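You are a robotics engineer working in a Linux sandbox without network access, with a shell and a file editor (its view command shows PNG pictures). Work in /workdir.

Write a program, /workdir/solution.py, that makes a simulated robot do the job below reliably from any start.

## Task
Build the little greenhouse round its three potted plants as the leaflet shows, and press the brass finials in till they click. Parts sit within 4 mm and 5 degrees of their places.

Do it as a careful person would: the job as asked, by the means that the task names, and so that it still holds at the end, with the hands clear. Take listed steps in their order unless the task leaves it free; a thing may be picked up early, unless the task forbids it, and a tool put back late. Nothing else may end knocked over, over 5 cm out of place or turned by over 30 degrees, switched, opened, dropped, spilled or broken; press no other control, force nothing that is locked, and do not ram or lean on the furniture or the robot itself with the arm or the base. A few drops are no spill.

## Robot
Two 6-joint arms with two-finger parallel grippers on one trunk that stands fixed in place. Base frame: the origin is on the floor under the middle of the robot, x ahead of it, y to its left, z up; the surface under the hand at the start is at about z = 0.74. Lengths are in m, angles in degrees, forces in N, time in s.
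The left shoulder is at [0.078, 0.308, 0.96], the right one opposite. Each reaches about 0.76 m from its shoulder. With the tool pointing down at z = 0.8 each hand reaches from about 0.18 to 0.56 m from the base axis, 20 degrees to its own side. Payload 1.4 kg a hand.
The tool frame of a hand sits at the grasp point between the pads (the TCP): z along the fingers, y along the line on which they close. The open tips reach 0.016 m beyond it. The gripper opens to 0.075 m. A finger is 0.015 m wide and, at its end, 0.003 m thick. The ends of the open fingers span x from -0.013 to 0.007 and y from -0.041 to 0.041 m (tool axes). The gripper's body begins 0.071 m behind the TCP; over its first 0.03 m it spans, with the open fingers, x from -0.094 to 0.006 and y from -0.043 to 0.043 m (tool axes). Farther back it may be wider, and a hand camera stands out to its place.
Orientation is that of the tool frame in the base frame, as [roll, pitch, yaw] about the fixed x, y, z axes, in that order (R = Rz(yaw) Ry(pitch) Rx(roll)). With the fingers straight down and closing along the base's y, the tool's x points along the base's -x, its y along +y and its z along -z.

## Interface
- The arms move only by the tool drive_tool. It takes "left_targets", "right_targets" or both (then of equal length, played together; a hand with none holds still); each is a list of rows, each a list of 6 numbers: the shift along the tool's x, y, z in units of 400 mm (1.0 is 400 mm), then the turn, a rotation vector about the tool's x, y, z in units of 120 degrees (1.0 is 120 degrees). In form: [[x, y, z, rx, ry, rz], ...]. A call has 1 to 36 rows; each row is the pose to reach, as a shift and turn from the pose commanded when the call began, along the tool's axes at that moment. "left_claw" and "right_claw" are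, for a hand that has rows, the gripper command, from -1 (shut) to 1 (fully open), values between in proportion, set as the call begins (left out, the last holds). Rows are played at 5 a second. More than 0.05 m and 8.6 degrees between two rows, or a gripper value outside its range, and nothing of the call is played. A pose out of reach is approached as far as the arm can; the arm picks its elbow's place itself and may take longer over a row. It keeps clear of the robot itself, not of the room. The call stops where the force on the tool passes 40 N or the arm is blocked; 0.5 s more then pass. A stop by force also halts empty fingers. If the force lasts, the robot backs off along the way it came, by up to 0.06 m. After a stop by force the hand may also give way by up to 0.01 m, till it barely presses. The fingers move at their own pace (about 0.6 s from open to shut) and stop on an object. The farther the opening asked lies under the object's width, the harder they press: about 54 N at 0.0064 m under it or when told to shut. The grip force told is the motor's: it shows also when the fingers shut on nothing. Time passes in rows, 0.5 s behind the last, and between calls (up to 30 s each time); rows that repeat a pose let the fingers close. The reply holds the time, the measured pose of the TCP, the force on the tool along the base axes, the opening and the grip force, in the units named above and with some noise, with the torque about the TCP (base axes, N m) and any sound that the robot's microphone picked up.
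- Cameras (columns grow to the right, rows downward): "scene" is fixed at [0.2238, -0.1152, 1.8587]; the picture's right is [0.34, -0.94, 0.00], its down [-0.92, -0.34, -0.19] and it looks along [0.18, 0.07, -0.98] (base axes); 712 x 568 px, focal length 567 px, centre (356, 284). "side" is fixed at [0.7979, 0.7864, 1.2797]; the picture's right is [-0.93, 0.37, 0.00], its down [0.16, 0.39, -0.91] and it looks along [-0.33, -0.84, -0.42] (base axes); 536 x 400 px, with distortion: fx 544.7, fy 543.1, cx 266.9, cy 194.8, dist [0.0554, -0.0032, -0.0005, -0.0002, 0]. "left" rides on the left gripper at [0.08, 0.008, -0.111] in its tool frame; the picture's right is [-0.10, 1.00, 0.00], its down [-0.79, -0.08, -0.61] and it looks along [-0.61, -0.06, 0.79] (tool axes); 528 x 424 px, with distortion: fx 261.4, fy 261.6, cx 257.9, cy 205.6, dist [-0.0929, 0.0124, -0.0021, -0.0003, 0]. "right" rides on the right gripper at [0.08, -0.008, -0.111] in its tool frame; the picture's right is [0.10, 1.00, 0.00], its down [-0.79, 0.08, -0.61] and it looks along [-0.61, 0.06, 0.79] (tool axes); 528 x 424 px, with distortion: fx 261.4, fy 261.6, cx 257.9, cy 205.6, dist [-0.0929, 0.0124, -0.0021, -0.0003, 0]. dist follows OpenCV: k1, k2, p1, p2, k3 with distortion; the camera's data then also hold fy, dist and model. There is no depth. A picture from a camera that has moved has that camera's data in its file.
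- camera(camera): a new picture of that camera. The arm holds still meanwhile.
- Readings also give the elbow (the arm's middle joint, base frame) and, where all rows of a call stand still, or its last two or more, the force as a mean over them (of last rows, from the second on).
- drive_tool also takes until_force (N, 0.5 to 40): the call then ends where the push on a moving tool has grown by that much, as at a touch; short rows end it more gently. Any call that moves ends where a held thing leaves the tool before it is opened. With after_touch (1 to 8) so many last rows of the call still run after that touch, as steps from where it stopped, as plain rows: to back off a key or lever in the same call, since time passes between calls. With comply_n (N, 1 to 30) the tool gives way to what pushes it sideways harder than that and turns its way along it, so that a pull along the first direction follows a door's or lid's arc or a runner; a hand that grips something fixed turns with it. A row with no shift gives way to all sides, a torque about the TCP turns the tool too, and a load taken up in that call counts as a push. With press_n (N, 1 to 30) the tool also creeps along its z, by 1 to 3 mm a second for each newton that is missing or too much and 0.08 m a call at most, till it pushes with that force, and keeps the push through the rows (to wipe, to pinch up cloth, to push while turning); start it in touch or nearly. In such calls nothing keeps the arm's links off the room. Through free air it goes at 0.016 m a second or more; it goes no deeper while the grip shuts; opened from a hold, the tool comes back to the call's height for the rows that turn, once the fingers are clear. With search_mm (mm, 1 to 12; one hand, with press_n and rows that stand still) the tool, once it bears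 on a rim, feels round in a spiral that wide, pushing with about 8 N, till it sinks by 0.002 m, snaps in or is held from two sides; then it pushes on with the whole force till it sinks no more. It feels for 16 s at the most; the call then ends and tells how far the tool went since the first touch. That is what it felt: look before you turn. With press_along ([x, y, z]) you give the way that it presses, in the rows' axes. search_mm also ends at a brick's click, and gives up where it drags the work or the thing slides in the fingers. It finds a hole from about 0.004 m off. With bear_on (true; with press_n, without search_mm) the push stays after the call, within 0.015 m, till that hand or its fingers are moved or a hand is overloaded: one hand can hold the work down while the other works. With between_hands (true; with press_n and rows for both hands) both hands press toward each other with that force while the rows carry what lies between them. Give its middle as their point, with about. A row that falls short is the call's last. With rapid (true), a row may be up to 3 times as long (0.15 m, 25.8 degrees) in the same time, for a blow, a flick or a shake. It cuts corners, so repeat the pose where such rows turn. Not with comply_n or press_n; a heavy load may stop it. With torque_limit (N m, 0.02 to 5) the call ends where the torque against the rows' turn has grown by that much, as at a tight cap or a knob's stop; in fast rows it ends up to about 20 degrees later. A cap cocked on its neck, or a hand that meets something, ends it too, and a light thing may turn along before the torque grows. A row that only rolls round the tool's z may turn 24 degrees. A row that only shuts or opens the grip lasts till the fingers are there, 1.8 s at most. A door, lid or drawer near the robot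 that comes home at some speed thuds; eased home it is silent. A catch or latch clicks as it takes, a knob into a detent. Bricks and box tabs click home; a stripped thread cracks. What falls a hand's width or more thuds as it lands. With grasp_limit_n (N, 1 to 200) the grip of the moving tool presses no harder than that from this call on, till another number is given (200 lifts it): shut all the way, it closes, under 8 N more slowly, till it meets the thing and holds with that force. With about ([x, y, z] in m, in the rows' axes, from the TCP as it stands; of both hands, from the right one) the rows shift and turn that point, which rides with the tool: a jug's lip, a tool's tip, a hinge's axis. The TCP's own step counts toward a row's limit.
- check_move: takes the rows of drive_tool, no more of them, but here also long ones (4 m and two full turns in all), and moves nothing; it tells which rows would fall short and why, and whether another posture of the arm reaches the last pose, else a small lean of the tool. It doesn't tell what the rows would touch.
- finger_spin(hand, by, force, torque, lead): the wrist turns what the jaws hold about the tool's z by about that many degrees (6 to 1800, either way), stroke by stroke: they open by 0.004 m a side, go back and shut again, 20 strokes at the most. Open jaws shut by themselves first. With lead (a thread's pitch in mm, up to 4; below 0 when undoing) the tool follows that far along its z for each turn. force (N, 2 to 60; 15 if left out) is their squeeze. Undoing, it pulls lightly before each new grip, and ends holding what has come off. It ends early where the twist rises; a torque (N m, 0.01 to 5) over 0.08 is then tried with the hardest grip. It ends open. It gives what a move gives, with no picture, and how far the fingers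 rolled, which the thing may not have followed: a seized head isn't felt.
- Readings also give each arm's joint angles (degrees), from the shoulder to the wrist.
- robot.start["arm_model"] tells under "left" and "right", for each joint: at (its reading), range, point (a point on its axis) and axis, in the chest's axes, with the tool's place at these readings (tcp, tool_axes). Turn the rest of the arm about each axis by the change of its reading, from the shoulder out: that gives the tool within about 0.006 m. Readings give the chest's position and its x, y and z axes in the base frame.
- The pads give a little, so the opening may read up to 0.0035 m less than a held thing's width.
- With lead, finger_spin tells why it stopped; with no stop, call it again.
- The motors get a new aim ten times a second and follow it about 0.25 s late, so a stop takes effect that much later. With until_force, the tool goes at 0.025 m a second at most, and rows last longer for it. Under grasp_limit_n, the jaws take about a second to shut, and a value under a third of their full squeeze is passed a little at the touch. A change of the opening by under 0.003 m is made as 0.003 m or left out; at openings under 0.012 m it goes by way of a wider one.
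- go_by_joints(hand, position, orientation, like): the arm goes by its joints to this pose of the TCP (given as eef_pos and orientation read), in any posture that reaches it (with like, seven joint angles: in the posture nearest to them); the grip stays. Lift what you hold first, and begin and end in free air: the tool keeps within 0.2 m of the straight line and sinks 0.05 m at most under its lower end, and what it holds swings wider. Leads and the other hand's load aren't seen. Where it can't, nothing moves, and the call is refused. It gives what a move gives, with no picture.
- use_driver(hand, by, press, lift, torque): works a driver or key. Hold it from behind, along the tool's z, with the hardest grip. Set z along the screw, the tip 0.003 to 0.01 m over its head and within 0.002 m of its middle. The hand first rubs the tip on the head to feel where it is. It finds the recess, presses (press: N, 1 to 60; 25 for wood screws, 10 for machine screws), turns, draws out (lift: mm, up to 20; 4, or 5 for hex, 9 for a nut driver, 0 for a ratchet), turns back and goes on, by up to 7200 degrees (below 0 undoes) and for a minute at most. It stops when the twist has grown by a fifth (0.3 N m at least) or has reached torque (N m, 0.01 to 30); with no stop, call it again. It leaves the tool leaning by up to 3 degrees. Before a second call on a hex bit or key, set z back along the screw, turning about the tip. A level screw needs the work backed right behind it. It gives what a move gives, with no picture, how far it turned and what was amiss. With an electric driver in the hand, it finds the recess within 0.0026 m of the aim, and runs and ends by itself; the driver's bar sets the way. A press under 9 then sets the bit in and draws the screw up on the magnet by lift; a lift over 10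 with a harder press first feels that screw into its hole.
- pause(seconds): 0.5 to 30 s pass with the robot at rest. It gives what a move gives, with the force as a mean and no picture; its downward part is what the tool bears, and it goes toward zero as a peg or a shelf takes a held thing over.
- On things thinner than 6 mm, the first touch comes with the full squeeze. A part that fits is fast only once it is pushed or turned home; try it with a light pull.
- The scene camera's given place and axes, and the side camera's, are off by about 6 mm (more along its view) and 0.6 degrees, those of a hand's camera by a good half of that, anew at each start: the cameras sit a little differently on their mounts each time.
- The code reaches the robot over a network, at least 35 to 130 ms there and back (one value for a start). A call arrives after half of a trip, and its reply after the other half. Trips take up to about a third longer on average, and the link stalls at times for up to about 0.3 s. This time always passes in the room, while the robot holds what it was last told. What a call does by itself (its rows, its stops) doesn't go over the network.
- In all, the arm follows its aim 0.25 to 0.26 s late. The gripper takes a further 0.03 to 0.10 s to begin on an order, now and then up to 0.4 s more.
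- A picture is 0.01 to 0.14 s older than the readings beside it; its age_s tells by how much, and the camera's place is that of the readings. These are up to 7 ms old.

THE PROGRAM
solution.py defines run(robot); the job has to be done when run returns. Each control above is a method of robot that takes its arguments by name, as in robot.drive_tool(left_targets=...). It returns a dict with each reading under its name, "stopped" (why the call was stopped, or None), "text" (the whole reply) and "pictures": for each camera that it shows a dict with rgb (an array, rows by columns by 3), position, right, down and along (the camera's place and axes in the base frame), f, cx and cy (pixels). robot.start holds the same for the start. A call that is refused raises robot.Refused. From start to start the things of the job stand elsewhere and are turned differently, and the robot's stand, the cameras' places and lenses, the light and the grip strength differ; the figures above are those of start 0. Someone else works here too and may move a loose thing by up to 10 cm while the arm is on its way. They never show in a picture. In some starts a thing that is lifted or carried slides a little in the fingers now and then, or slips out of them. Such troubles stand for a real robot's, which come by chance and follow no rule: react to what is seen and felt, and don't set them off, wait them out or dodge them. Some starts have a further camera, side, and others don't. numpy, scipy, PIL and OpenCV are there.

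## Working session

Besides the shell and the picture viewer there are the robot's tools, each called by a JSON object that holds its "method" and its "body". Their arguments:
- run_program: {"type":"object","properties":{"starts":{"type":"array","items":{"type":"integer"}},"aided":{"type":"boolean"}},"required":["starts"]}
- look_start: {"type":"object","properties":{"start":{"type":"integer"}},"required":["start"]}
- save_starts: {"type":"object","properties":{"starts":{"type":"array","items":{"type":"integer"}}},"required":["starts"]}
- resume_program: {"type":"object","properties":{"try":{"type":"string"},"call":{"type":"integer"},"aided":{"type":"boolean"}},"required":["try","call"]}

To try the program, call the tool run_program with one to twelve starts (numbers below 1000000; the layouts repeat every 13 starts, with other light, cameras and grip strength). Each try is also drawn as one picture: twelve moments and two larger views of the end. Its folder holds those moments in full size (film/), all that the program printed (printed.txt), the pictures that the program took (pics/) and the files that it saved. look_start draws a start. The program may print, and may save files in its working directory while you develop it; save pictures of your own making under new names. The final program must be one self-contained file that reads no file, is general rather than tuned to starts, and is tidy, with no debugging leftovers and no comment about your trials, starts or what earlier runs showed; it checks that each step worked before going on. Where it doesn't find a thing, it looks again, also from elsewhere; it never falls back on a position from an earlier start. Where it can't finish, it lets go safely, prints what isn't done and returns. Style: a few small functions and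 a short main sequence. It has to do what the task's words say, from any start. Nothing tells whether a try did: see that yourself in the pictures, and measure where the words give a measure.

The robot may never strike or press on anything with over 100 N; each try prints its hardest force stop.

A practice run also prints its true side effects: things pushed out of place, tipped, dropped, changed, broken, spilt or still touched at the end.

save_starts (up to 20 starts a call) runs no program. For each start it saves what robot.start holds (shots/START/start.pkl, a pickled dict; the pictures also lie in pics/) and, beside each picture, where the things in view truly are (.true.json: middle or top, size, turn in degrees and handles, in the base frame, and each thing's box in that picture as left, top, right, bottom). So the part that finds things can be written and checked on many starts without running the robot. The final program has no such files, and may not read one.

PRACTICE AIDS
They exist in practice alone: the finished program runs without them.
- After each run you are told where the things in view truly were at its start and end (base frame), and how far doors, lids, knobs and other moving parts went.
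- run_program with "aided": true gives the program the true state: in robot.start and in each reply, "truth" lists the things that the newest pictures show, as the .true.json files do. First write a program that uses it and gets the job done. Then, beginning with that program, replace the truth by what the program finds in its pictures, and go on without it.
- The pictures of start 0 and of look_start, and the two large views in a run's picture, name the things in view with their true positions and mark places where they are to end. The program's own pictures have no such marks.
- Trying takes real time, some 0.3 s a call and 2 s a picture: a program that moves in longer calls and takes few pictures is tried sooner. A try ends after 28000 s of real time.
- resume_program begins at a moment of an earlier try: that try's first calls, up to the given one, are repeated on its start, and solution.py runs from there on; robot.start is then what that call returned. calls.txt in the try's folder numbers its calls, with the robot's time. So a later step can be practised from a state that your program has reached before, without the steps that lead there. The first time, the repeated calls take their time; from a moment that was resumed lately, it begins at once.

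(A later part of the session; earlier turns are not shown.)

```bash
cd /workdir && cat dev/harness.py dev/off.py dev/g3.py dev/g7.py dev/pl.sh dev/steps.py dev/z.py dev/sub.py; ls runs | tail -8
```

```text
# ---- development harness
import pickle, time, os, traceback, json
np.set_printoptions(precision=1, suppress=True, linewidth=200)
CFG = json.load(open('/workdir/dev/cfg.json'))
class Rec:
    def __init__(s, robot): s.r, s.n, s.start, s.t, s.log, s.Refused = robot, 0, robot.start, 0, [], robot.Refused
    def __getattr__(s, name):
        def f(**k):
            r = getattr(s.r, name)(**k); s.n += 1; s.t = r.get('time', s.t)
            if name == 'camera': s.last = r
            else: s.log.append((s.n, name, k, {a: b for a, b in r.items() if a != 'pictures'}))
            if r.get('stopped') or r.get('heard'): say('REPLY', name, r.get('stopped'), r.get('heard'))
            return r
        return f
LOG = open('log.txt', 'w') if __name__ not in ('__main__', 'x') else None
def say(*a):
    import re
    s = re.sub(r'np\.(float64|int64)\(([^)]*)\)', r'\2', ' '.join([f'[{REC.n}]'] + [str(x) for x in a])).replace('array', '')
    if LOG: print(s, file=LOG, flush=True)
    if not s.split('] ', 1)[1].startswith(('  ', 'shove', 'hold_', 'move_', 'take', 'set_', 'hand_', 'DONE', '===', 'peer', 'REPLY drive_tool None snap')): _print(s[:150], flush=True)
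_print = print
def print(*a, **k):
    if REC and not k:
        say(*a); e = __import__('sys').exc_info()[1]
        if e is not None and not isinstance(e, Trouble): say('BUG', traceback.format_exc()[-600:]); _print(traceback.format_exc()[-600:])
    else: _print(*a, **k)
def snapshot(shop):
    par = lambda p: 'mat' if p.parent is shop.mat else 'base' if p.parent is shop.base else [a.body for a in shop.arms].index(p.parent)
    return pickle.dumps(dict(stance=shop.stance, n=REC.n if REC else 0, mat=shop.mat.local, base=(shop.base.local, shop.base.doubt), strains=[a.strain for a in shop.arms], over=shop.overhead.local, mirages=shop.mirages, random=shop.random,
        parts=[(p.name, par(p), {k: v for k, v in vars(p).items() if k not in ('parent', 'shape', 'kind')}) for p in shop.parts],
        arms=[(a.errors.mean, a.errors.cov, a.eye.local, a.lag, a.reading, a.aim, a.opening) for a in shop.arms]))
def restore(shop, blob):
    d = pickle.loads(blob); shop.mat.put(None, d['mat']); shop.room.put(None, d['mat']); shop.stance = d.get('stance', np.eye(4)); shop.overhead = Body('scene', None, None, d['over']); shop.mirages = d['mirages']; shop.random = d['random']; shop.parts = []
    for a, (m, c, e, lag, a.reading, a.aim, a.opening) in zip(shop.arms, d['arms']):
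        a.errors.mean[:] = m; a.errors.cov = c; a.eye.put(a.body, e); a.lag = lag; a.held = None; a.update()
    for n, par, v in d['parts']:
        if v['home'] is not None: par = 'base'
        p = Part(n, getattr(shop, par) if par in ('mat', 'base') else shop.arms[par].body, np.eye(4), None); vars(p).update(v); shop.parts.append(p)
        if par not in ('mat', 'base'): shop.arms[par].held = p
    if 'base' in d:
        shop.base.put(shop.mat, *d['base'])
        for a, a.strain in zip(shop.arms, d['strains']): a.update()
    return d['n']
def overlay(view, bodies, scene, s=2):
    im = cv2.resize(np.clip(view.raw[..., ::-1], 0, 255).astype(np.uint8), None, fx=s, fy=s, interpolation=cv2.INTER_CUBIC)
    for o in outlines([view], bodies, scene, 4):
        for u in o.pixels(): cv2.circle(im, tuple(((u + .5) * s * 16 - 8).astype(int)), 4 * s, (255, 0, 255), -1, cv2.LINE_AA, 4)
    return im
U = np.array([1000] * 3 + [57.3] * 3)
def based(T0, T1): return np.r_[T1[:3, 3] - T0[:3, 3], rotvec(T1 @ inv(T0))] * U
REC = None
def instrument():
    look0, view0 = Shop.look, Shop.view
    def view(self, arm):
        v = view0(self, arm); v.pic = REC.last['pictures'][arm.hand]; v.raw = v.pic['rgb']; self.views.append(v); return v
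    def look(self, arms, wanted=None):
        self.views = []; blob = snapshot(self); A = [a.body.pose for a in arms]; P = wanted.local if wanted else None; B = self.base.local
        ok = look0(self, arms, wanted); sc = self.everything()
        say('  look', *[f'{a.hand[0]}{"LOST" * v.lost} {based(T, a.body.pose)}' for a, T, v in zip(arms, A, self.views)], f'{wanted.name} {wanted.shown:.2f} {twist_of(inv(P) @ wanted.local) * U} sd {np.sqrt(np.diag(wanted.doubt)) * U}' if wanted else '', *(['BASE', twist_of(self.base.local)[[0, 1, 5]] * U[[0, 1, 5]]] if norm(based(B, self.base.local)) > 0.5 else []))
        if CFG.get('pics', 1):
            pickle.dump((blob, [a.hand for a in arms], self.parts.index(wanted) if wanted else None, [{**v.pic, 'rgb': cv2.imencode('.png', v.raw)[1]} for v in self.views]), open(f'look{REC.n:04d}.pkl', 'wb'))
            cv2.imwrite(f'look{REC.n:04d}.jpg', np.hstack([overlay(v, [self.mat, self.base] + self.parts, sc)[:600] for v in self.views]))
        return ok
    Shop.look, Shop.view = look, view
    def wrap(name, note):
        f0 = globals()[name]
        def f(*a, **k):
            if note and note(*a): say(name, note(*a))
            return f0(*a, **k)
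        globals()[name] = f
    tilt = lambda T: np.degrees(np.arccos(np.clip(-T[2, 2], -1, 1))).round()
    wrap('take', lambda shop, part, arm, grip, way: (part.name, arm.hand, 'at', part.local[:3, 3] * 1000, 'tilt', tilt(part.pose @ grip.poses[0]), 'skew', grip.skews[0], grip.poses[0, :3, 3] * 1000))
    wrap('set_in_place', lambda shop, arm, depth, goal, drop: (arm.hand, 'opening', round(arm.opening * 1000, 1), 'tilt', tilt(goal @ inv(arm.held.local)), 'drop', drop))
    wrap('hand_over', lambda shop, arm, plan, grip: arm.hand); wrap('set_down', lambda shop, arm, spot: (arm.hand, spot[:3, 3] * 1000))
    wrap('peer', lambda shop, spot: (missing(shop), spot[:2] * 1000) if missing(shop) else None)
    wrap('shove', lambda shop, spot, inward, way, length: (spot * 1000, way, round(length * 1000), 'from', twist_of(shop.base.local)[[0, 1, 5]] * U[[0, 1, 5]]))
    wrap('hold_down', lambda shop, arm, tool, depth: arm.hand); wrap('move_base', lambda shop, stance: (twist_of(stance)[[0, 1, 5]] * U[[0, 1, 5]],))
    line0 = Arm.line
    def line(arm, T, pace=0.01, free=True, torques=0.0):
        B = arm.body.pose; ok = line0(arm, T, pace, free, torques)
        if np.any(torques): say('  stroke', arm.hand[0], based(B, arm.body.pose), 'left', based(arm.body.pose, T)[:3], 'F', arm.force)
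        return ok
    Arm.line = line
    refind0 = refind
    def refind1(body, *a):
        B = body.local; refind0(body, *a)
        if body.local is not B: say('  refind', body.name, based(B, body.local))
    globals()['refind'] = refind1
    search0, blur0, stock0 = search, Shop.blur, take_stock
    def search1(shop, view, least):
        blob = snapshot(shop); names = missing(shop); F = search0(shop, view, least)
        if names:
            say('  search', view.eye.name, names, [(p.name, round(float(m), 2), (p.local[:3, 3] * 1000).round().tolist()) for m, p in F])
            pic = list(REC.last['pictures'].values())[0]; pickle.dump((blob, view.eye.name, {**pic, 'rgb': cv2.imencode('.png', pic['rgb'])[1]}), open(f'search{REC.n:04d}.pkl', 'wb'))
        return F
    def blur(shop, *a):
        t = time.process_time(); b = blur0(shop, *a); say('  blur', (np.sort(b)[[0, len(b) // 2, -1]] * 1000).round(2).tolist(), '%.1fs' % (time.process_time() - t)); return b
    def stock(shop, name):
        stock0(shop, name); say('  stock', ' '.join('%s %.2f' % (p.name[:2], p.plain) for p in shop.parts if p.home is None and p.name in LOOSE))
    globals().update(search=search1, take_stock=stock); Shop.blur = blur
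    sink0, settle0 = sink, Arm.settle
    def sink1(arm, T, feet, *a, **k):
        n = REC.n; ok = sink0(arm, T, feet, *a, **k); say('  sink', ok, REC.n - n, (arm.misses(T, feet)[[0, -1][:len(feet)]] * 1000).round(1).tolist(), 'F', arm.force); return ok
    def settle1(arm, T, feet, *a):
        n = REC.n; ok = settle0(arm, T, feet, *a); say('  settle', ok, REC.n - n, (arm.misses(T, feet).mean(0) * 1000), based(arm.body.pose, T)[3:], 'n %.1f' % worst(arm.amiss(T, feet, a[0])[0]), 'bend %.0f' % (np.degrees(arm.q[2]) + 76)); return ok
    dip0, push0 = Arm.dip, Arm.push
    def dip(arm, d):
        T = arm.body.pose; ok = dip0(arm, d); say('  dip %.1f' % (d * 1000), based(T, arm.body.pose)[:3], 'F', arm.force); return ok
    def push(arm, f, *a):
        T = arm.body.pose; ok = push0(arm, f, *a); say('  push', f, based(T, arm.body.pose), 'F', arm.force, 'op %.1f' % (arm.opening * 1000)); return ok
    Arm.dip, Arm.push = dip, push; globals().update(settle0=settle0, dip0=dip0)
    globals()['sink'] = sink1; Arm.settle = settle1
def run(robot):
    global REC
    REC = Rec(robot); instrument(); shop = Shop(REC); shop.views = []; t0 = time.time()
    try:
        if robot.start['time'] > 0:
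            import glob
            ds = [(f, pickle.load(open(f, 'rb'))) for f in sorted(glob.glob('/workdir/runs/*/step*.pkl'), reverse=True)]
            f, d = min(ds, key=lambda x: round(sum(norm(r[4] - a.reading) for r, a in zip(x[1]['arms'], shop.arms)), 2))
            print('resume', f); REC.n = restore(shop, pickle.dumps(d))
        else:
            survey(shop)
            for a in shop.arms: say('  ', a.hand, 'offsets', np.degrees(a.errors.offset(a.reading)), 'stand', a.errors.mean[:6] * U, 'lag', np.degrees(a.lag).ravel())
        first = sum(p.home is not None for p in shop.parts)
        if CFG.get('extra'): globals().update(locals()); exec(open(CFG['extra']).read(), globals()); return
        for i, (name, place, depth) in list(enumerate(STEPS))[first:CFG.get('until', 99)]:
            open(f'step{i:02d}_{REC.n}.pkl', 'wb').write(snapshot(shop)); say(f'=== {i} {name} t={REC.t:.0f} real={time.time() - t0:.0f}')
            if not fit(shop, name, place, depth / 1000): say('FAILED'); break
            p = [p for p in shop.parts if p.home is not None and norm(p.home[:3, 3] - place[:3, 3]) < 1e-4][0]; say('DONE', name, based(p.home, p.local))
        else: open(f'step{i + 1:02d}_{REC.n}.pkl', 'wb').write(snapshot(shop))
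        stand_down(shop)
    except Exception: traceback.print_exc(file=__import__('sys').stdout)
    finally: say('END', sum(p.home is not None for p in shop.parts), f't={REC.t:.0f} real={time.time() - t0:.0f}'); pickle.dump(REC.log, open('log.pkl', 'wb'))
"""offline shop from saved starts"""
import time,sys,pickle,json,glob
for f in sorted(glob.glob('/workdir/src/[a-h]_*.py')): exec(compile(open(f).read(),f,'exec'))
np.set_printoptions(precision=2,suppress=True,linewidth=200)
NAMES={'corner post':'post','wide pane':'wide','narrow pane':'narrow','gable':'gable','eaves frame':'eaves','ridge bar':'ridge','roof pane':'roof','small aloe pot':'blue','small moss pot':'red','small houseleek pot':'yellow'}
def truth(start):
    T={}
    for f in glob.glob(f'/workdir/shots/{start%13}/pics/*.true.json'):
        for t in json.load(open(f))['things']: T[(t['name'],tuple(t['centre']))]=t
    w=max(t['centre'] for t in T.values() if t['name']=='wide pane')
    K=pose((w[0]-.11,w[1]-.225,.749))
    return K,[(NAMES[t['name']],inv(K)@pose((*t['centre'][:2],t['foot_top_z'][0]),turn(Z,t['yaw']+90.))) for t in T.values()]
class Fake:
    def __init__(s,start): s.start=pickle.load(open(f'/workdir/shots/{start%13}/start.pkl','rb'))
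def offline(start):
    shop=Shop(Fake(start));K,L=truth(start);shop.mat.put(None,K);shop.room.put(None,K)
    shop.parts=[Part(n,shop.mat,pose(p),doubt(.5,.5)) for n,p in RACKED]+[Part(n,shop.mat,T,doubt(1,1)) for n,T in L if n in LOOSE]
    rng=np.random.default_rng(start)
    for n in ('roof','roof','finial','finial')[sum(p.name=='roof' for p in shop.parts):]:
        while 1:
            T=pose((rng.uniform(-.22,.1),rng.uniform(-.35,.35),.006*(n=='finial')),turn(Z,rng.uniform(0,360))@(turn(Y,90.) if n=='finial' else np.eye(3)))
            if clearance(carried(pose(.012*Z)@K@T,KINDS[n].balls)[None],shop.standing())[0]>.008:break
        shop.parts.append(Part(n,shop.mat,T,doubt(1,1)))
    return shop
def overlay(view,bodies,scene,s=2):
    im=cv2.resize(np.clip(view.rgb[...,::-1],0,255).astype(np.uint8),None,fx=s,fy=s,interpolation=cv2.INTER_CUBIC)
    for o in outlines([view],bodies,scene,3/s*1.5):
        for u in o.pixels(): cv2.circle(im,tuple(((u+.5)*s*16-8).astype(int)),8,(255,0,255),-1,cv2.LINE_AA,4)
    return im
def parked(start):
    L=pickle.load(open(f'/workdir/runs/009_start{start}/log.pkl','rb'));shop=Shop(Fake(start))
    for a in shop.arms: a.reading=a.aim=L[a.hand,0.075][2];a.update()
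    return shop,L
def real(start):
    shop=Shop(Fake(start));K,L=truth(start);shop.mat.put(None,K);shop.room.put(None,K)
    shop.parts=[Part(n,shop.mat,T,doubt(1,1)) for n,T in pickle.load(open(f'/workdir/dev/found{start}.pkl','rb'))]
    return shop
exec(open('/workdir/dev/off.py').read())
for start in map(int,sys.argv[1:]):
    shop=real(start);s=f'START {start} {shop.mat.pose[:2,3]}';t0=time.time()
    for name,place,depth in STEPS:
        res=[];some=[p for p in shop.parts if p.name==name and p.home is None]
        for part in some:
            plan=Plan(shop,part,place,depth/1000)
            c,_,*g=plan.first_grip()
            if np.isfinite(c): res.append((c,part,plan,g))
        if not some: s+=f' | MISSING {name}';continue
        if not res: s+=f' | FAIL {name} {part.local[:2,3]*1000}';part=some[0]
        else:
            c,part,plan,(arm,g,way)=min(res,key=lambda r:r[0]);t=f' | {name} {c:.1f}{arm.hand[0]} t{np.degrees(np.arccos(np.clip(-(part.pose@g.poses[0])[2,2],-1,1))):.0f}'+f' skew{g.skews[0]:.0f}'*bool(g.skews[0]);c0=c
            for k in range(4):
                c,what,how=plan.onward(arm,g)[0];t+=f' >{what} {c:.1f}'
                if what!='pass':break
                arm,g=shop.other(arm),how
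            if what=='place': t+=f' t{np.degrees(np.arccos(np.clip(-(how[0]@g.poses[0])[2,2],-1,1))):.0f}'+f' drop{how[1]*1000:.0f}'*bool(how[1])
            if c0>4.5 or k or what!='place': s+=t
        part.put(shop.mat,place,doubt(.5,.5));part.home=place
    print(s,f'({time.time()-t0:.0f}s)',flush=True)
exec(open('/workdir/dev/off.py').read())
for start in map(int,sys.argv[1:]):
  for yaw,dx in ((0,0),(-10,0),(-18,0),(0,-40),(18,0),(10,-40)):
    shop=offline(start);s=f'S{start} {shop.mat.pose[:2,3]} yaw{yaw} dx{dx}:'
    shop.base.put(shop.mat,pose(mm(dx,0,0),turn(Z,float(yaw))))
    for i,(name,place,depth) in enumerate(STEPS[:9]):
        part=[p for p in shop.parts if p.name==name and p.home is None][-1]
        if i in (7,8):
            plan=Plan(shop,part,place,depth/1000);s+=f' |'
            for arm in shop.arms:
                c,h=plan.placing(arm,plan.grips);k=c.argmin()
                if np.isfinite(c[k]):
                    T=shop.base.pose@h[k][0]@plan.grips.poses[k];q=np.degrees(arm.ik(np.array([pose((depth/1000+.007)*Z)@T,pose(h[k][1]*Z)@T])))
                    s+=f' {arm.hand[0]}{c[k]:.1f}'+(f' b{q[0,2]+76:.0f},{q[1,2]+76:.0f} w{q[0,4]:.0f} d{h[k][1]*1000:.0f}' if i==7 else '')
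                else: s+=' inf'
            c,_,arm,g,way=plan.first_grip();s+=f' F{c:.1f} skew{g.skews[0]:.0f}'
            for k in range(4):
                c,what,how=plan.onward(arm,g)[0]
                if what!='pass':break
                arm,g=shop.other(arm),how
            s+=f' p{k}'
        part.put(shop.base,place,doubt(.5,.5));part.home=place
    print(s,flush=True)
#!/bin/bash
# compact log: pl.sh RUN FROM TO
awk -v a=$2 -v b=$3 '{ if (match($0,/^\[[0-9]+\]/)) n=substr($0,2,RLENGTH-2)+0; if (n>=a && n<=b) print }' /workdir/runs/$1*/log.txt | sed -E 's/np\.(float64|int64)\(([^)]*)\)/\2/g; s/array//g; s/ +/ /g; s/\[ /[/g; s/ \]/]/g; s/-0\. /0 /g; s/0\. /0 /g; s/-?0\.\]/0]/g; s/ sd \[.*\]( BASE|$)/\1/; s/(look [lr]) \[([^ ]+ [^ ]+ [^ ]+) [^]]*\]/\1 [\2]/; s/\] ([lr]) \[([^ ]+ [^ ]+ [^ ]+) [^]]*\]/] \1 [\2]/' | cut -c1-200
"""per-step summary: steps.py RUNGLOB..."""
import sys,re,glob
for g in sys.argv[1:]:
  for d in sorted(glob.glob('/workdir/runs/'+g+'*')):
    try: L=open(d+'/log.txt').read().split('\n')
    except: continue
    out=[];cur=None
    for l in L:
        m=re.match(r'\[(\d+)\] (.*)',l)
        if not m: continue
        n,t=int(m[1]),m[2]
        if t.startswith('===') or t.startswith('END'):
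            if cur: out.append(f"{cur['name']}:{n-cur['n']}"+''.join(f"{k}{v}" for k,v in cur.items() if k in 'SHPDT' and v))
            cur=dict(name=t.split()[1]+t.split()[2][:2],n=n,S=0,H=0,P=0,D=0,T=0) if t.startswith('===') else None
            if t.startswith('END'): out.append(t)
        elif cur:
            cur['S']+=t.startswith('A setback');cur['H']+=t.startswith('hand_over');cur['P']+=t.startswith('set_down');cur['T']+=t.startswith('  stroke')
    print(d.split('/')[-1],' '.join(out))
"""zoomed crops round the wanted part after the look: z.py RUN N... ; raw left, overlay right"""
exec(open('/workdir/dev/rp.py').read().split("if __name__=='__main__':\n    run=")[0])
run=glob.glob('/workdir/runs/'+sys.argv[1]+'*')[0];tiles=[];S=380
for n in map(int,sys.argv[2:]):
    shop,views,part=replay(run,n)
    for v in views:
        uv=v.project(apply(part.pose,np.vstack([part.shape.middle,part.kind.feet])[1:]));c=np.clip(uv.mean(0),(60,60),(468,364));h=int(np.clip(np.abs(uv-c).max()*1.5,45,150))
        o=overlay(v,[shop.base]+shop.parts,shop.everything(),4);r=cv2.resize(np.clip(v.raw[...,::-1],0,255).astype(np.uint8),None,fx=4,fy=4,interpolation=cv2.INTER_CUBIC)
        for im in (r,o):
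            t=cv2.resize(cv2.getRectSubPix(im,(8*h,8*h),tuple(c*4)),(S,S),interpolation=cv2.INTER_AREA);cv2.putText(t,str(n),(5,20),0,.6,(0,255,255),2);tiles.append(t)
tiles+=[0*tiles[0]]*(-len(tiles)%4)
cv2.imwrite('/tmp/a.jpg',np.vstack([np.hstack(tiles[i:i+4]) for i in range(0,len(tiles),4)]))
def sub(p,*pairs):
    s=open(p).read()
    for a,b in zip(pairs[::2],pairs[1::2]):
        assert a in s,(p,a)
        s=s.replace(a,b)
    open(p,'w').write(s)
def between(p,a,b,new):
    s=open(p).read(); i=s.index(a); j=s.index(b,i) if b else len(s)
    open(p,'w').write(s[:i]+new+s[j:])
030_start14
030_start18
030_start22
030_start24
031_start26
031_start27
031_start28
031_start29
```

```bash
cd /workdir && python dev/steps.py 030 031 && bash dev/pl.sh 031_start27 1000 1460 | grep -v '  dip\|  stock\|  blur' | cut -c1-150 | head -150
```

```text
030_start14 3po:134 4po:40 5po:52 6po:39 8wi:146 9na:154 11ea:137 12ga:123 13ga:40 14ri:128 15fi:587S13P4 END 10 t=2413 real=2269
030_start18 3po:140 4po:41 5po:47 6po:49 8wi:163 9na:837S10H3 11ea:196 12ga:152 13ga:116 14ri:165 15fi:172S1 16fi:155S5 END 11 t=3496 real=3507
030_start22 3po:167 4po:44 5po:41 6po:48 8wi:149 9na:131 11ea:125 12ga:169 13ga:46 14ri:167 15fi:596S15P2 END 10 t=2558 real=2297
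030_start24 3po:117 4po:42 5po:44 6po:47 8wi:1270S3 9na:186 11ea:135 12ga:127 13ga:52 14ri:162 15fi:735S21P1 END 10 t=4246 real=4723
031_start26 0re:59P1 1bl:39 2ye:38 3po:45 4po:42 5po:53 6po:46 7wi:433S3H3T71 8wi:184S4 END 8 t=1666 real=1353
031_start27 0re:35 1bl:52S1 2ye:40S1 3po:48 4po:44 5po:55 6po:68 7wi:136T30 8wi:72 9na:142T37 10na:66 11ea:37 12ga:48 13ga:43 14ri:54 15fi:89P1 16fi:382S5P2 17ro:83S1 18ro:45 END 19 t=2598 real=2706
031_start28 0re:47 1bl:35 2ye:38 3po:47 4po:49 5po:43 6po:44 7wi:285S1H1P1T24 8wi:200S4 END 8 t=1497 real=1162
031_start29 0re:40 1bl:40 2ye:44 3po:49 4po:42 5po:44 6po:39 7wi:204S3H4T14 8wi:588S12 END 8 t=1922 real=1614
[1001] look l [0.5 -1. 1.3] finial 0.80 [-0.4 0 0.4 0 1.2 0]
[1003] sink True 1 [[-0.3, 0.2, -0.6]] F [2.2 1.9 6.6]
[1009] stock ro 0.98 ro 0.95 fi 0.83 fi 0.80
[1009] take ('finial', 'right', 'at', ([-161.4, 122. , 5.9]), 'tilt', 30.0, 'skew', 0, ([-10.4, 0 , 25.]))
[1012] look r [-0.5 -1. -1.1] finial 0.79 [0 0.4 -0.5 0.2 -0.1 0]
[1014] look r [-0.7 0.4 -0.2] finial 0.83 [-0.1 0.1 0 0.1 -0.1 0]
[1016] look r [0 -0.1 -0.1] finial 0.81 [-0.1 0 0.1 0 -0.1 0]
[1018] settle True 1 [0.1 0.3 -1.7] [0.1 -0.1 0.1] n 0.9 bend 96
[1021] set_in_place ('right', 'opening', 11.4, 'tilt', 60.0, 'drop', 0.0)
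[1023] blur [1.11, 1.22, 1.28] 0.4s
[1027] look r [-0.4 0.8 1.4] l [0 0.4 -0.3] finial 0.60 [-1.3 -0.2 0.7 0 1.6 0]
[1027] hold_down right
[1027] blur [0.87, 1.23, 2.22] 0.4s
[1031] look l [-1.7 -1.7 0.9] r [0 0 0.3] finial 0.62 [-0.1 0 -0.1 0 0.5 0]
[1032] settle True 1 [-0.7 -0.2 0.9] [-2.2 -3.4 2.] n 0.8 bend 58
[1034] look l [-0.3 0 -0.4] r [0.1 -0.1 0.2] finial 0.72 [0 0 0 -0.1 0.1 0]
[1036] settle True 2 [0.7 -0.7 1.8] [-2. -4.2 0.5] n 0.8 bend 58
[1039] sink False 3 [[-2.4, 1.7, -4.6]] F [0.8 -0.5 6.3]
[1040] push 1.5 [-0.3 -0.3 0 0 0 -0.1] F [1.3 -0.8 7.1] op 0.0
[1042] look r [-0.2 0.2 0.4] l [-0.1 -0.2 1.3] finial 0.69 [0 0 0 0 0.1 0]
[1045] settle True 3 [0 0 -0.5] [0.4 -0.4 0] n 0.4 bend 84
[1047] look r [-0.5 0.8 0.4] l [-0.2 -0.2 0.3] finial 0.75 [0.2 0 -0.3 0 0.1 0]
[1049] settle True 2 [-0.2 0.1 -0.6] [0.5 -0.4 0.1] n 0.5 bend 84
[1050] dip 12.7 [-0.5 0 -9.8] F [-2.3 0.3 2.]
[1051] dip 4.9 [0.1 0 -0.3] F [-2.7 -0.1 2.4]
[1052] dip 6.6 [0 -0.1 -4.4] F [-2.8 -0.4 2.3]
[1054] sink True 2 [[-0.3, -0.2, -0.3]] F [-0.5 -1.2 2.7]
[1057] look r [0.4 -0.4 1.2] l [-0.1 0 0.4] finial 0.60 [0.2 -0.1 0 0 -0.2 -0.1]
[1058] push 6.0 [-0.2 -0.1 -2.1 -0.3 -0.1 0] F [2.9 -0.8 7.8] op 11.4
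[1059] push 8.666666666666666 [-0.7 0 -1.1 -0.1 0.3 0] F [0.5 0.3 9.9] op 11.4
[1060] push 11.333333333333332 [-0.2 -0.2 -1. -0.1 0.1 0] F [1. 0 12.6] op 11.4
[1061] REPLY drive_tool None snap
[1061] push 14.0 [-0.5 -0.1 -2.1 -0.1 0.4 0] F [-1.7 0.1 16.6] op 11.4
[1067] look r [-0.3 0.7 0] l [-0.2 -0.4 0.3] finial 0.60 [-0.6 0.2 0.2 0 -0.1 0]
[1067] DONE finial [0.5 -1. 0.6 0.1 0 15.]
[1067] === 16 finial t=1740 real=1638
[1073] stock ro 0.98 ro 0.96 fi 0.84
[1073] take ('finial', 'left', 'at', ([-182.4, 288.4, 6.3]), 'tilt', 15.0, 'skew', 0, ([-11.6, 0 , 15.9]))
[1076] look l [0.8 -1. 0.3] finial 0.69 [-0.1 0.6 32.5 178.3 0.1 0.7]
[1079] stock ro 0.98 ro 0.95 fi 0.72
[1079] take ('finial', 'left', 'at', ([-214.8, 287.2, 6.3]), 'tilt', 30.0, 'skew', 0, ([-10.4, 0 , 25.]))
[1082] look l [0.6 -0.9 -0.5] finial 0.61 [0 0 0 0.1 0 0]
[1084] look l [0.3 -0.7 0] finial 0.53 [-0.1 -0.2 32.5 -179.3 -0.1 -0.6]
[1084] A setback: the finial is out of reach.
[1087] stock ro 0.98 ro 0.96 fi 0.82
[1087] take ('finial', 'left', 'at', ([-182.4, 288.5, 6.3]), 'tilt', 15.0, 'skew', 0, ([-11.6, 0 , 15.9]))
[1090] look l [0.3 -1.1 0] finial 0.81 [0 0.1 0 0.3 0 0]
[1092] look l [0.3 -0.3 0.1] finial 0.67 [0 0.1 0 0.2 0 0]
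[1094] look l [-0.6 -0.3 0] finial 0.74 [0 0 0 -0.1 0 0]
[1109] settle False 14 [0.2 0 -1.5] [0 -0.3 -0.1] n 1.6 bend 111
[1112] set_down ('left', ([306.8, -19.9, 754.9]))
[1113] REPLY drive_tool stopped in row 25 (left hand): the held thing left the tool; the commanded pose is now the measured one thud
[1114] A setback: the finial has slipped out.
[1114] peer (['finial'], ([-145.6, -0.2]))
[1122] look r [0.1 -0.4 0.1] 
[1123] search eye ['finial'] [('finial', 0.55, [-142.0, -74.0, 6.0])]
[1126] stock ro 0.98 ro 0.96 fi 0.87
[1126] take ('finial', 'right', 'at', ([-141.7, -74. , 6.]), 'tilt', 0.0, 'skew', 0, ([-12., 0., 19.]))
[1129] look r [0.6 2.3 0.9] finial 0.86 [0 -0.3 0.6 0 0 0]
[1131] look r [0.6 0.5 0.5] finial 0.91 [0 0 0 0.1 -0.1 0]
[1133] look r [0.6 0 0.1] finial 0.77 [0 0 0 0.2 0 0]
[1135] settle True 1 [0.9 0.1 -0.2] [-0.3 -0.1 1.] n 0.9 bend 111
[1138] set_down ('right', ([291.9, -45.4, 754.9]))
[1141] look r [0.8 -0.6 -0.2] finial 0.84 [-0.6 0 0.2 -0.2 0 0]
[1143] sink True 1 [[-0.6, -0.6, -0.5]] F [-0.2 0.5 5.5]
[1149] stock ro 0.98 ro 0.96 fi 0.79
[1149] take ('finial', 'left', 'at', ([-162.3, -32. , 5.9]), 'tilt', 38.0, 'skew', 0, ([-9.5, 0 , 26.3]))
[1152] look l [2. 2.6 -0.9] finial 0.87 [-0.1 0.3 -0.8 -1.4 -0.1 0]
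[1154] look l [1. 0.4 -0.2] finial 0.87 [-0.1 0 0 0.1 -0.1 0]
[1156] look l [-0.6 0.4 -0.5] finial 0.83 [-0.1 0 0.1 0 0 0]
[1158] look l [1.3 -0.2 0.4] finial 0.85 [0 -0.1 0.1 -0.1 0 0]
[1160] look l [-0.2 0.5 -0.5] finial 0.85 [0 0 0.1 0 0 0]
[1169] settle True 8 [-1. 1.7 -1.8] [0.1 0.4 0.3] n 1.0 bend 112
[1172] set_in_place ('left', 'opening', 11.4, 'tilt', 53.0, 'drop', 0.0)
[1176] blur [1.09, 1.18, 1.27] 0.5s
[1180] look l [-0.2 -0.3 0.8] r [-0.8 0.2 1.] finial 0.59 [-0.6 0.2 1.2 0 2.6 0]
[1180] hold_down left
[1180] blur [0.86, 1.14, 2.23] 0.5s
[1184] look r [-1.2 1. 1.1] l [0.1 0 0.1] finial 0.58 [0.1 0.1 0.1 0.2 -0.1 0]
[1185] settle True 1 [0.4 0.2 -2.7] [1.5 -3.5 0.7] n 0.9 bend 40
[1187] look r [-0.2 0.3 0] l [0 0 0] finial 0.66 [0 0.1 0 0.1 0.1 0]
[1188] settle True 1 [0.8 -0.4 -1.5] [1.6 -3.6 0.6] n 0.7 bend 40
[1192] sink False 4 [[-1.6, -2.9, -3.1]] F [3.1 0.4 5.5]
[1193] push 1.5 [-0.7 0.4 -0.7 0.1 0.2 0.1] F [-2.8 -1.3 3.5] op 0.0
[1195] look l [-0.1 -0.2 0.2] r [0.1 -0.3 1.7] finial 0.58 [-0.1 0 -0.7 0 1. 0]
[1201] settle True 6 [0.2 0 1.9] [-0.6 -0.3 0.4] n 0.6 bend 81
[1203] look l [-0.2 0.1 0.7] r [-0.1 -0.2 -0.1] finial 0.71 [0.1 0 0.2 0.2 -0.8 0]
[1204] dip 11.1 [0.1 0.1 -6.7] F [-2.6 0.7 2.6]
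[1205] dip 6.4 [-0.3 -0.4 -0.6] F [-1.6 -0.1 2.5]
[1206] dip 7.9 [-0.4 -0.5 -0.2] F [-2.5 1.1 2.3]
[1207] push 2.5 [-1.2 0 -0.7 0.1 0.5 0] F [0.2 -1.9 4.6] op 11.4
[1209] push 5.0 [-1.2 0.4 -1.7 0.3 0.6 0.1] F [1.4 -0.8 7.] op 11.4
[1210] sink False 4 [[4.3, 1.3, -3.4]] F [-0.3 -1.2 2.8]
[1213] look l [0.4 0.4 0.8] r [-0.2 0 0.3] finial 0.67 [-0.2 0 0.4 0.2 0.3 0]
[1221] settle True 8 [-0.1 0.3 -1.8] [0.2 -0.1 1.] n 0.8 bend 81
[1223] look l [-0.1 0.2 0.5] r [0 -0.1 0] finial 0.71 [0 0 -0.1 0.1 0 0]
[1224] dip 14.2 [-0.1 0.2 -9.3] F [-2.6 0.1 3.5]
[1225] dip 6.9 [0 -0.2 -0.4] F [-2.2 0.5 2.4]
[1226] dip 8.5 [-0.4 -0.5 -0.1] F [-2.3 1.1 3.8]
[1227] push 2.5 [0 0.1 -0.9 0 0 0] F [2.2 -0.3 4.4] op 11.4
[1229] push 5.0 [-0.3 0.2 -1.5 0.2 0.1 0.1] F [1.8 0.2 8.1] op 11.4
[1230] sink False 4 [[1.5, 1.3, -4.1]] F [-0.3 0.3 1.9]
[1233] look l [0.3 0.2 0.7] r [0 -0.1 0.2] finial 0.74 [0 -0.1 0.6 -0.2 -0.8 -0.1]
[1236] settle True 3 [-0.2 -0.3 -0.6] [0.5 -0.2 0.5] n 0.9 bend 81
[1238] look l [-0.1 -0.1 -0.1] r [0 0 0.1] finial 0.71 [0.1 0 0 -0.1 -0.1 0]
[1239] dip 12.3 [-0.2 0 -7.3] F [-2.4 0.8 2.3]
[1240] dip 7.0 [0 0 -0.2] F [-2.8 0.2 3.]
[1241] dip 8.8 [-0.4 -0.7 -0.2] F [-2.2 0.2 2.6]
[1242] push 2.5 [-0.4 0.1 -0.6 0.1 0.2 0.1] F [1.9 0.6 4.9] op 11.4
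[1244] push 5.0 [0.1 0.3 -1.5 0.2 0.1 0.1] F [1. -0.3 8.] op 11.4
[1245] sink False 4 [[-0.5, 0.3, -4.2]] F [-0.3 -0.1 2.4]
[1248] look l [0 0.1 0.9] r [-0.1 0 0.1] finial 0.75 [0 0 0 -0.1 -0.6 0]
[1254] settle True 6 [0.4 0.1 1.1] [-0.7 -0.4 0.6] n 0.8 bend 82
[1255] dip 11.0 [0.4 -0.1 -5.9] F [-1.4 0.5 2.]
[1256] dip 7.1 [-0.6 -1.1 -0.5] F [-2.4 1.5 3.6]
[1257] dip 8.8 [-0.3 -0.6 -0.2] F [-2.3 0.5 3.]
[1258] push 2.5 [-0.3 -0.1 -0.5 0.1 0 0] F [1.1 0.5 4.5] op 11.4
[1260] push 5.0 [-0.2 0.4 -1.4 0.3 0.1 0.1] F [1.6 0.5 7.6] op 11.4
[1261] sink False 4 [[3.2, 1.9, -4.7]] F [1.3 0.1 2.3]
[1264] look l [0.1 0.2 0.6] r [-0.1 -0.2 0.2] finial 0.70 [0.1 -0.1 0 -0.1 -0.2 0]
[1269] settle True 5 [-0.2 -0.3 -1.2] [-0.6 -0.6 0.3] n 1.0 bend 81
[1271] look l [-0.3 -0.9 0.1] r [0 0.1 0.1] finial 0.70 [0 0 0 -0.1 0.1 0]
[1272] settle True 1 [0.1 0.2 -1.6] [-0.6 0.1 0.9] n 0.9 bend 81
[1273] dip 13.6 [-0.3 -0.2 -8.9] F [-2.1 0.5 2.4]
[1274] dip 6.8 [-0.3 -0.2 -0.1] F [-3. 0.9 2.2]
[1275] dip 8.7 [-0.5 -0.8 -0.3] F [-2.5 0.9 3.]
[1276] push 2.5 [-0.1 0.2 -0.6 0.1 0.1 0.1] F [1.7 0.7 5.7] op 11.4
[1278] push 5.0 [0.2 0.4 -1.7 0.3 0.1 0.1] F [0.3 -0.5 6.7] op 11.4
[1279] sink False 4 [[2.2, 4.2, -4.3]] F [0.7 0.1 2.6]
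[1282] look l [0.1 0.2 0.7] r [-0.1 0 0.1] finial 0.71 [-0.1 -0.1 0.1 0 0 0]
[1284] A setback: the finial does not go in.
[1284] set_in_place ('left', 'opening', 11.4, 'tilt', 54.0, 'drop', 0.0)
[1286] blur [1.08, 1.2, 1.38] 0.5s
[1291] look l [0 -0.5 0.1] r [-1.3 0.7 0.1] finial 0.70 [0.3 0 -0.4 0.1 -0.4 0]
[1291] hold_down left
[1291] blur [1.05, 2.2, 2.2] 0.5s
[1295] look r [-0.7 0.7 0.5] l [0.2 0.1 0] finial 0.71 [-0.2 0.1 0.2 -0.2 0.4 0.1]
[1298] settle True 3 [-0.3 -0.1 1.8] [1.5 -3.5 1.2] n 0.7 bend 31
[1300] look r [0 0.2 -0.2] l [0.1 0 0.1] finial 0.74 [-0.1 0 0 -0.1 0.2 0]
[1301] settle True 1 [-0.2 0.1 1.4] [1.4 -3.4 1.1] n 0.7 bend 31
[1305] sink False 4 [[2.5, 1.5, -1.8]] F [1.8 0.6 8.5]
[1306] push 1.5 [-0.5 -0.2 -0.1 -0.1 0.1 0.1] F [-1.9 -0.8 6.3] op 0.0
[1308] look l [0 0 0.1] r [0 -0.1 2.1] finial 0.74 [0 0 -0.1 -0.1 0.1 0.1]
[1312] settle True 4 [0 0.4 -1.7] [0.3 0.7 0.3] n 1.0 bend 83
[1314] look l [-0.3 -0.1 0.1] r [-0.1 0 0.2] finial 0.75 [0 0 0 0 0.1 0.1]
[1316] settle True 2 [-0.1 -0.3 -0.4] [-0.3 0.5 -0.1] n 0.7 bend 83
[1317] dip 12.4 [0 0.2 -12.9] F [-2.3 -0.2 1.3]
[1320] push 2.5 [-0.5 0 -0.9 0 0 0] F [0.1 0.5 4.7] op 11.4
[1322] push 5.0 [-0.2 0.4 -1.8 0.2 0.2 0.1] F [1.5 -0.3 7.2] op 11.4
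[1323] sink True 6 [[0.2, 1.4, -1.2]] F [0.4 1.1 2.4]
```

```bash
cd /workdir && bash dev/pl.sh 031_start27 1323 1520 | grep -v '  stock\|  blur' | cut -c1-130 | awk 'NR<=48 || NR>=75' | head -110; python dev/z.py 031_start27 1203 1223 1314
```

```text
[1323] sink True 6 [[0.2, 1.4, -1.2]] F [0.4 1.1 2.4]
[1326] look l [0.3 0.3 1.3] r [-0.1 -0.4 0.2] finial 0.79 [-0.1 0 0.1 0 0.2 0.1]
[1329] push 2.5 [-0.6 -0.2 -0.6 0.1 0 -0.1] F [-0.2 -0.2 5.2] op 11.4
[1331] push 5.0 [-0.8 0.2 -1.9 0.1 0.2 0.1] F [0.1 1.4 7.] op 11.4
[1332] sink False 6 [[0.2, 1.4, -2.3]] F [1.1 0.8 3.3]
[1335] look l [0.5 0.5 0.2] r [0.3 -0.4 0.2] finial 0.75 [-0.1 0 0 0 0.4 0.1]
[1338] push 2.5 [-0.4 -0.2 -0.7 0 0 0] F [0.9 1. 5.7] op 11.4
[1340] push 5.0 [-0.3 0.1 -2.1 0.2 0.1 0] F [-0.2 0.2 7.7] op 11.4
[1341] sink False 6 [[0.3, 1.4, -2.1]] F [1. 0.5 3.6]
[1344] look l [0.2 0.2 0.5] r [0.1 -0.3 0.1] finial 0.69 [-0.2 0 0.1 0 0.2 0.1]
[1346] A setback: the finial does not go in.
[1346] set_in_place ('left', 'opening', 11.4, 'tilt', 55.0, 'drop', 0.0)
[1348] blur [1.15, 1.23, 1.36] 0.5s
[1353] look l [0.4 -0.6 0.5] r [-1.2 0.4 0.1] finial 0.68 [0.2 0 -0.8 0.1 0.3 0]
[1353] hold_down left
[1353] blur [1.03, 1.4, 2.25] 0.6s
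[1357] look r [0.1 -0.5 0.1] l [0 0.1 0] finial 0.80 [0.1 -0.2 0 -0.3 -0.4 0]
[1358] settle True 1 [0.1 0.5 1.3] [1.7 -3.3 0.3] n 0.6 bend 56
[1360] look r [0.1 0.1 0.4] l [0 0 0] finial 0.80 [0 0 0 -0.1 0 0]
[1362] settle True 2 [0.7 -1.1 -1.4] [0.2 -3.9 -0.3] n 0.8 bend 56
[1365] sink False 3 [[-1.0, 0.4, -5.3]] F [-1.7 -0.3 3.9]
[1366] push 1.5 [-0.2 -0.4 -0.3 -0.1 0.1 -0.1] F [-1.2 -0.3 5.] op 0.0
[1368] look l [-0.7 -0.1 0] r [-1.2 0.9 1.4] finial 0.71 [0.2 -0.2 0.5 0 -0.1 0]
[1373] settle True 5 [0.1 -0.1 2.1] [-0.1 0.5 -0.7] n 0.7 bend 57
[1375] look l [-0.2 0 1.1] r [0 0.1 0] finial 0.83 [-0.1 0 -0.2 -0.1 -0.1 0]
[1376] settle True 1 [0.3 -0.2 1.2] [0 0.5 -0.7] n 0.7 bend 57
[1377] dip 10.8 [-0.3 0.2 -10.8] F [-3. 0.2 1.3]
[1380] push 2.5 [-0.9 -0.1 -1. 0 0.3 0] F [-0.6 1. 5.2] op 11.4
[1382] push 5.0 [-0.2 0.1 -2.1 0.1 0.1 0.1] F [2.7 1.3 8.2] op 11.4
[1383] sink False 6 [[1.6, 2.4, -1.8]] F [2.3 0.4 3.9]
[1386] look l [0 0.2 0.6] r [0 0.2 0.4] finial 0.77 [-0.4 0.1 0.3 -0.1 0.1 0]
[1389] push 2.5 [-0.6 -0.3 -0.9 0 0.2 0] F [-0.5 -0.1 5.3] op 11.4
[1391] push 5.0 [-0.4 0.3 -1.7 0.3 0.1 0] F [-3. 0.1 6.9] op 11.4
[1392] sink False 6 [[-0.2, 1.3, -2.4]] F [-1.8 0.7 2.4]
[1395] look l [0.1 0 0.5] r [0 0.1 0.1] finial 0.74 [-0.1 0 0 0 0.3 -0.1]
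[1398] push 2.5 [-0.7 -0.6 -1.1 -0.3 0.2 0] F [0.2 -0.3 6.3] op 11.4
[1400] push 5.0 [0.1 0.4 -2.1 0.3 -0.1 0] F [0.7 0.7 8.1] op 11.4
[1401] sink False 6 [[0.5, 1.5, -2.6]] F [2.4 1.4 3.4]
[1404] look l [0.1 0.4 0] r [-0.1 0.2 0.1] finial 0.75 [-0.1 0 0 -0.1 0.4 0]
[1406] A setback: the finial does not go in.
[1406] set_in_place ('left', 'opening', 11.4, 'tilt', 56.0, 'drop', 0.0)
[1408] blur [1.09, 1.21, 1.3] 0.5s
[1413] look l [0.3 -0.1 0] r [0.3 -0.1 0.4] finial 0.76 [0.3 0.1 -0.5 0.2 -0.2 0]
[1413] hold_down left
[1413] blur [1.2, 2.21, 2.21] 0.6s
[1417] look r [0 -0.3 0.6] l [-0.1 -0.3 0.2] finial 0.80 [0.1 0 0.1 0 -0.4 0]
[1419] settle True 2 [0.4 0.3 -1.7] [2.1 -2.7 -2.6] n 0.7 bend 48
[1421] look r [0.3 -0.1 -0.5] l [0 -0.1 0.1] finial 0.80 [0 0 0 0 0 0]
[1480] look r [0.6 -0.7 0] l [0.3 0.4 0] roof 0.77 [0 -0.1 0 -0.1 0 0]
[1484] settle True 4 [-0.5 -0.3 -1.9] [0.3 -0.8 -0.3] n 0.8 bend 32
[1485] dip 13.9 [1.3 0.6 -11.1] F [-2.3 -1.1 0]
[1486] dip 5.5 [0.1 -0.1 -0.2] F [-2.3 -1.1 1.1]
[1487] dip 7.3 [0.5 0.4 -0.7] F [-3.1 -0.6 1.5]
[1488] push 1.0 [0.8 0.1 -0.8 0 -0.2 0] F [2.3 1.2 5.5] op 11.4
[1489] sink True 2 [[-3.9, -1.6, -1.7], [-2.7, -1.7, -0.6]] F [-1.4 -0.4 2.6]
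[1492] push 1.0 [-0.4 -0.1 -1.7 -0.1 0.1 0.1] F [-0.1 -0.5 3.1] op 11.4
[1494] push 2.0 [0.5 -0.5 -1.4 -0.2 -0.2 0.2] F [-1.2 0.2 4.8] op 11.4
[1498] push 1.0 [0.5 -0.1 -0.5 0 -0.2 0.1] F [0.9 0.6 3.4] op 11.4
[1500] push 2.0 [0 -0.4 -0.9 -0.1 0 0.1] F [1.7 1. 5.6] op 11.4
[1501] sink False 12 [[-3.9, -1.2, -0.9], [-3.1, -2.1, -3.2]] F [-0.4 -0.8 4.1]
[1503] look r [-0.2 0.5 0.2] l [0.1 0.1 -0.4] roof 0.74 [-0.2 -0.3 0 -1.3 0.2 0.2]
[1505] A setback: the roof does not go in.
[1505] set_in_place ('right', 'opening', 11.4, 'tilt', 36.0, 'drop', 0.0)
[1510] blur [0.7, 0.88, 0.95] 2.2s
[1514] look r [0.4 -0.1 0.8] l [-0.5 0.1 0.6] roof 0.73 [0.5 0.1 -0.1 0 0 -0.1]
[1518] settle True 4 [-0.4 -0.6 -0.1] [0.2 -0.6 -0.1] n 1.0 bend 39
[1520] look r [0.2 -0.3 -0.5] l [0 -0.1 0] roof 0.74 [0.1 0 0 0 0 0]
1203 finial 0.71 [(np.float64(0.75), 21), (np.float64(0.66), 45)] [ 0.1 -0.   0.2  0.2 -0.8 -0. ] 1.8s
1223 finial 0.71 [(np.float64(0.65), 21), (np.float64(0.7), 49)] [-0.   0.  -0.1  0.1  0.   0. ] 1.7s
1314 finial 0.75 [(np.float64(0.71), 22), (np.float64(0.77), 42)] [ 0.  -0.   0.  -0.   0.1  0.1] 1.6s
```

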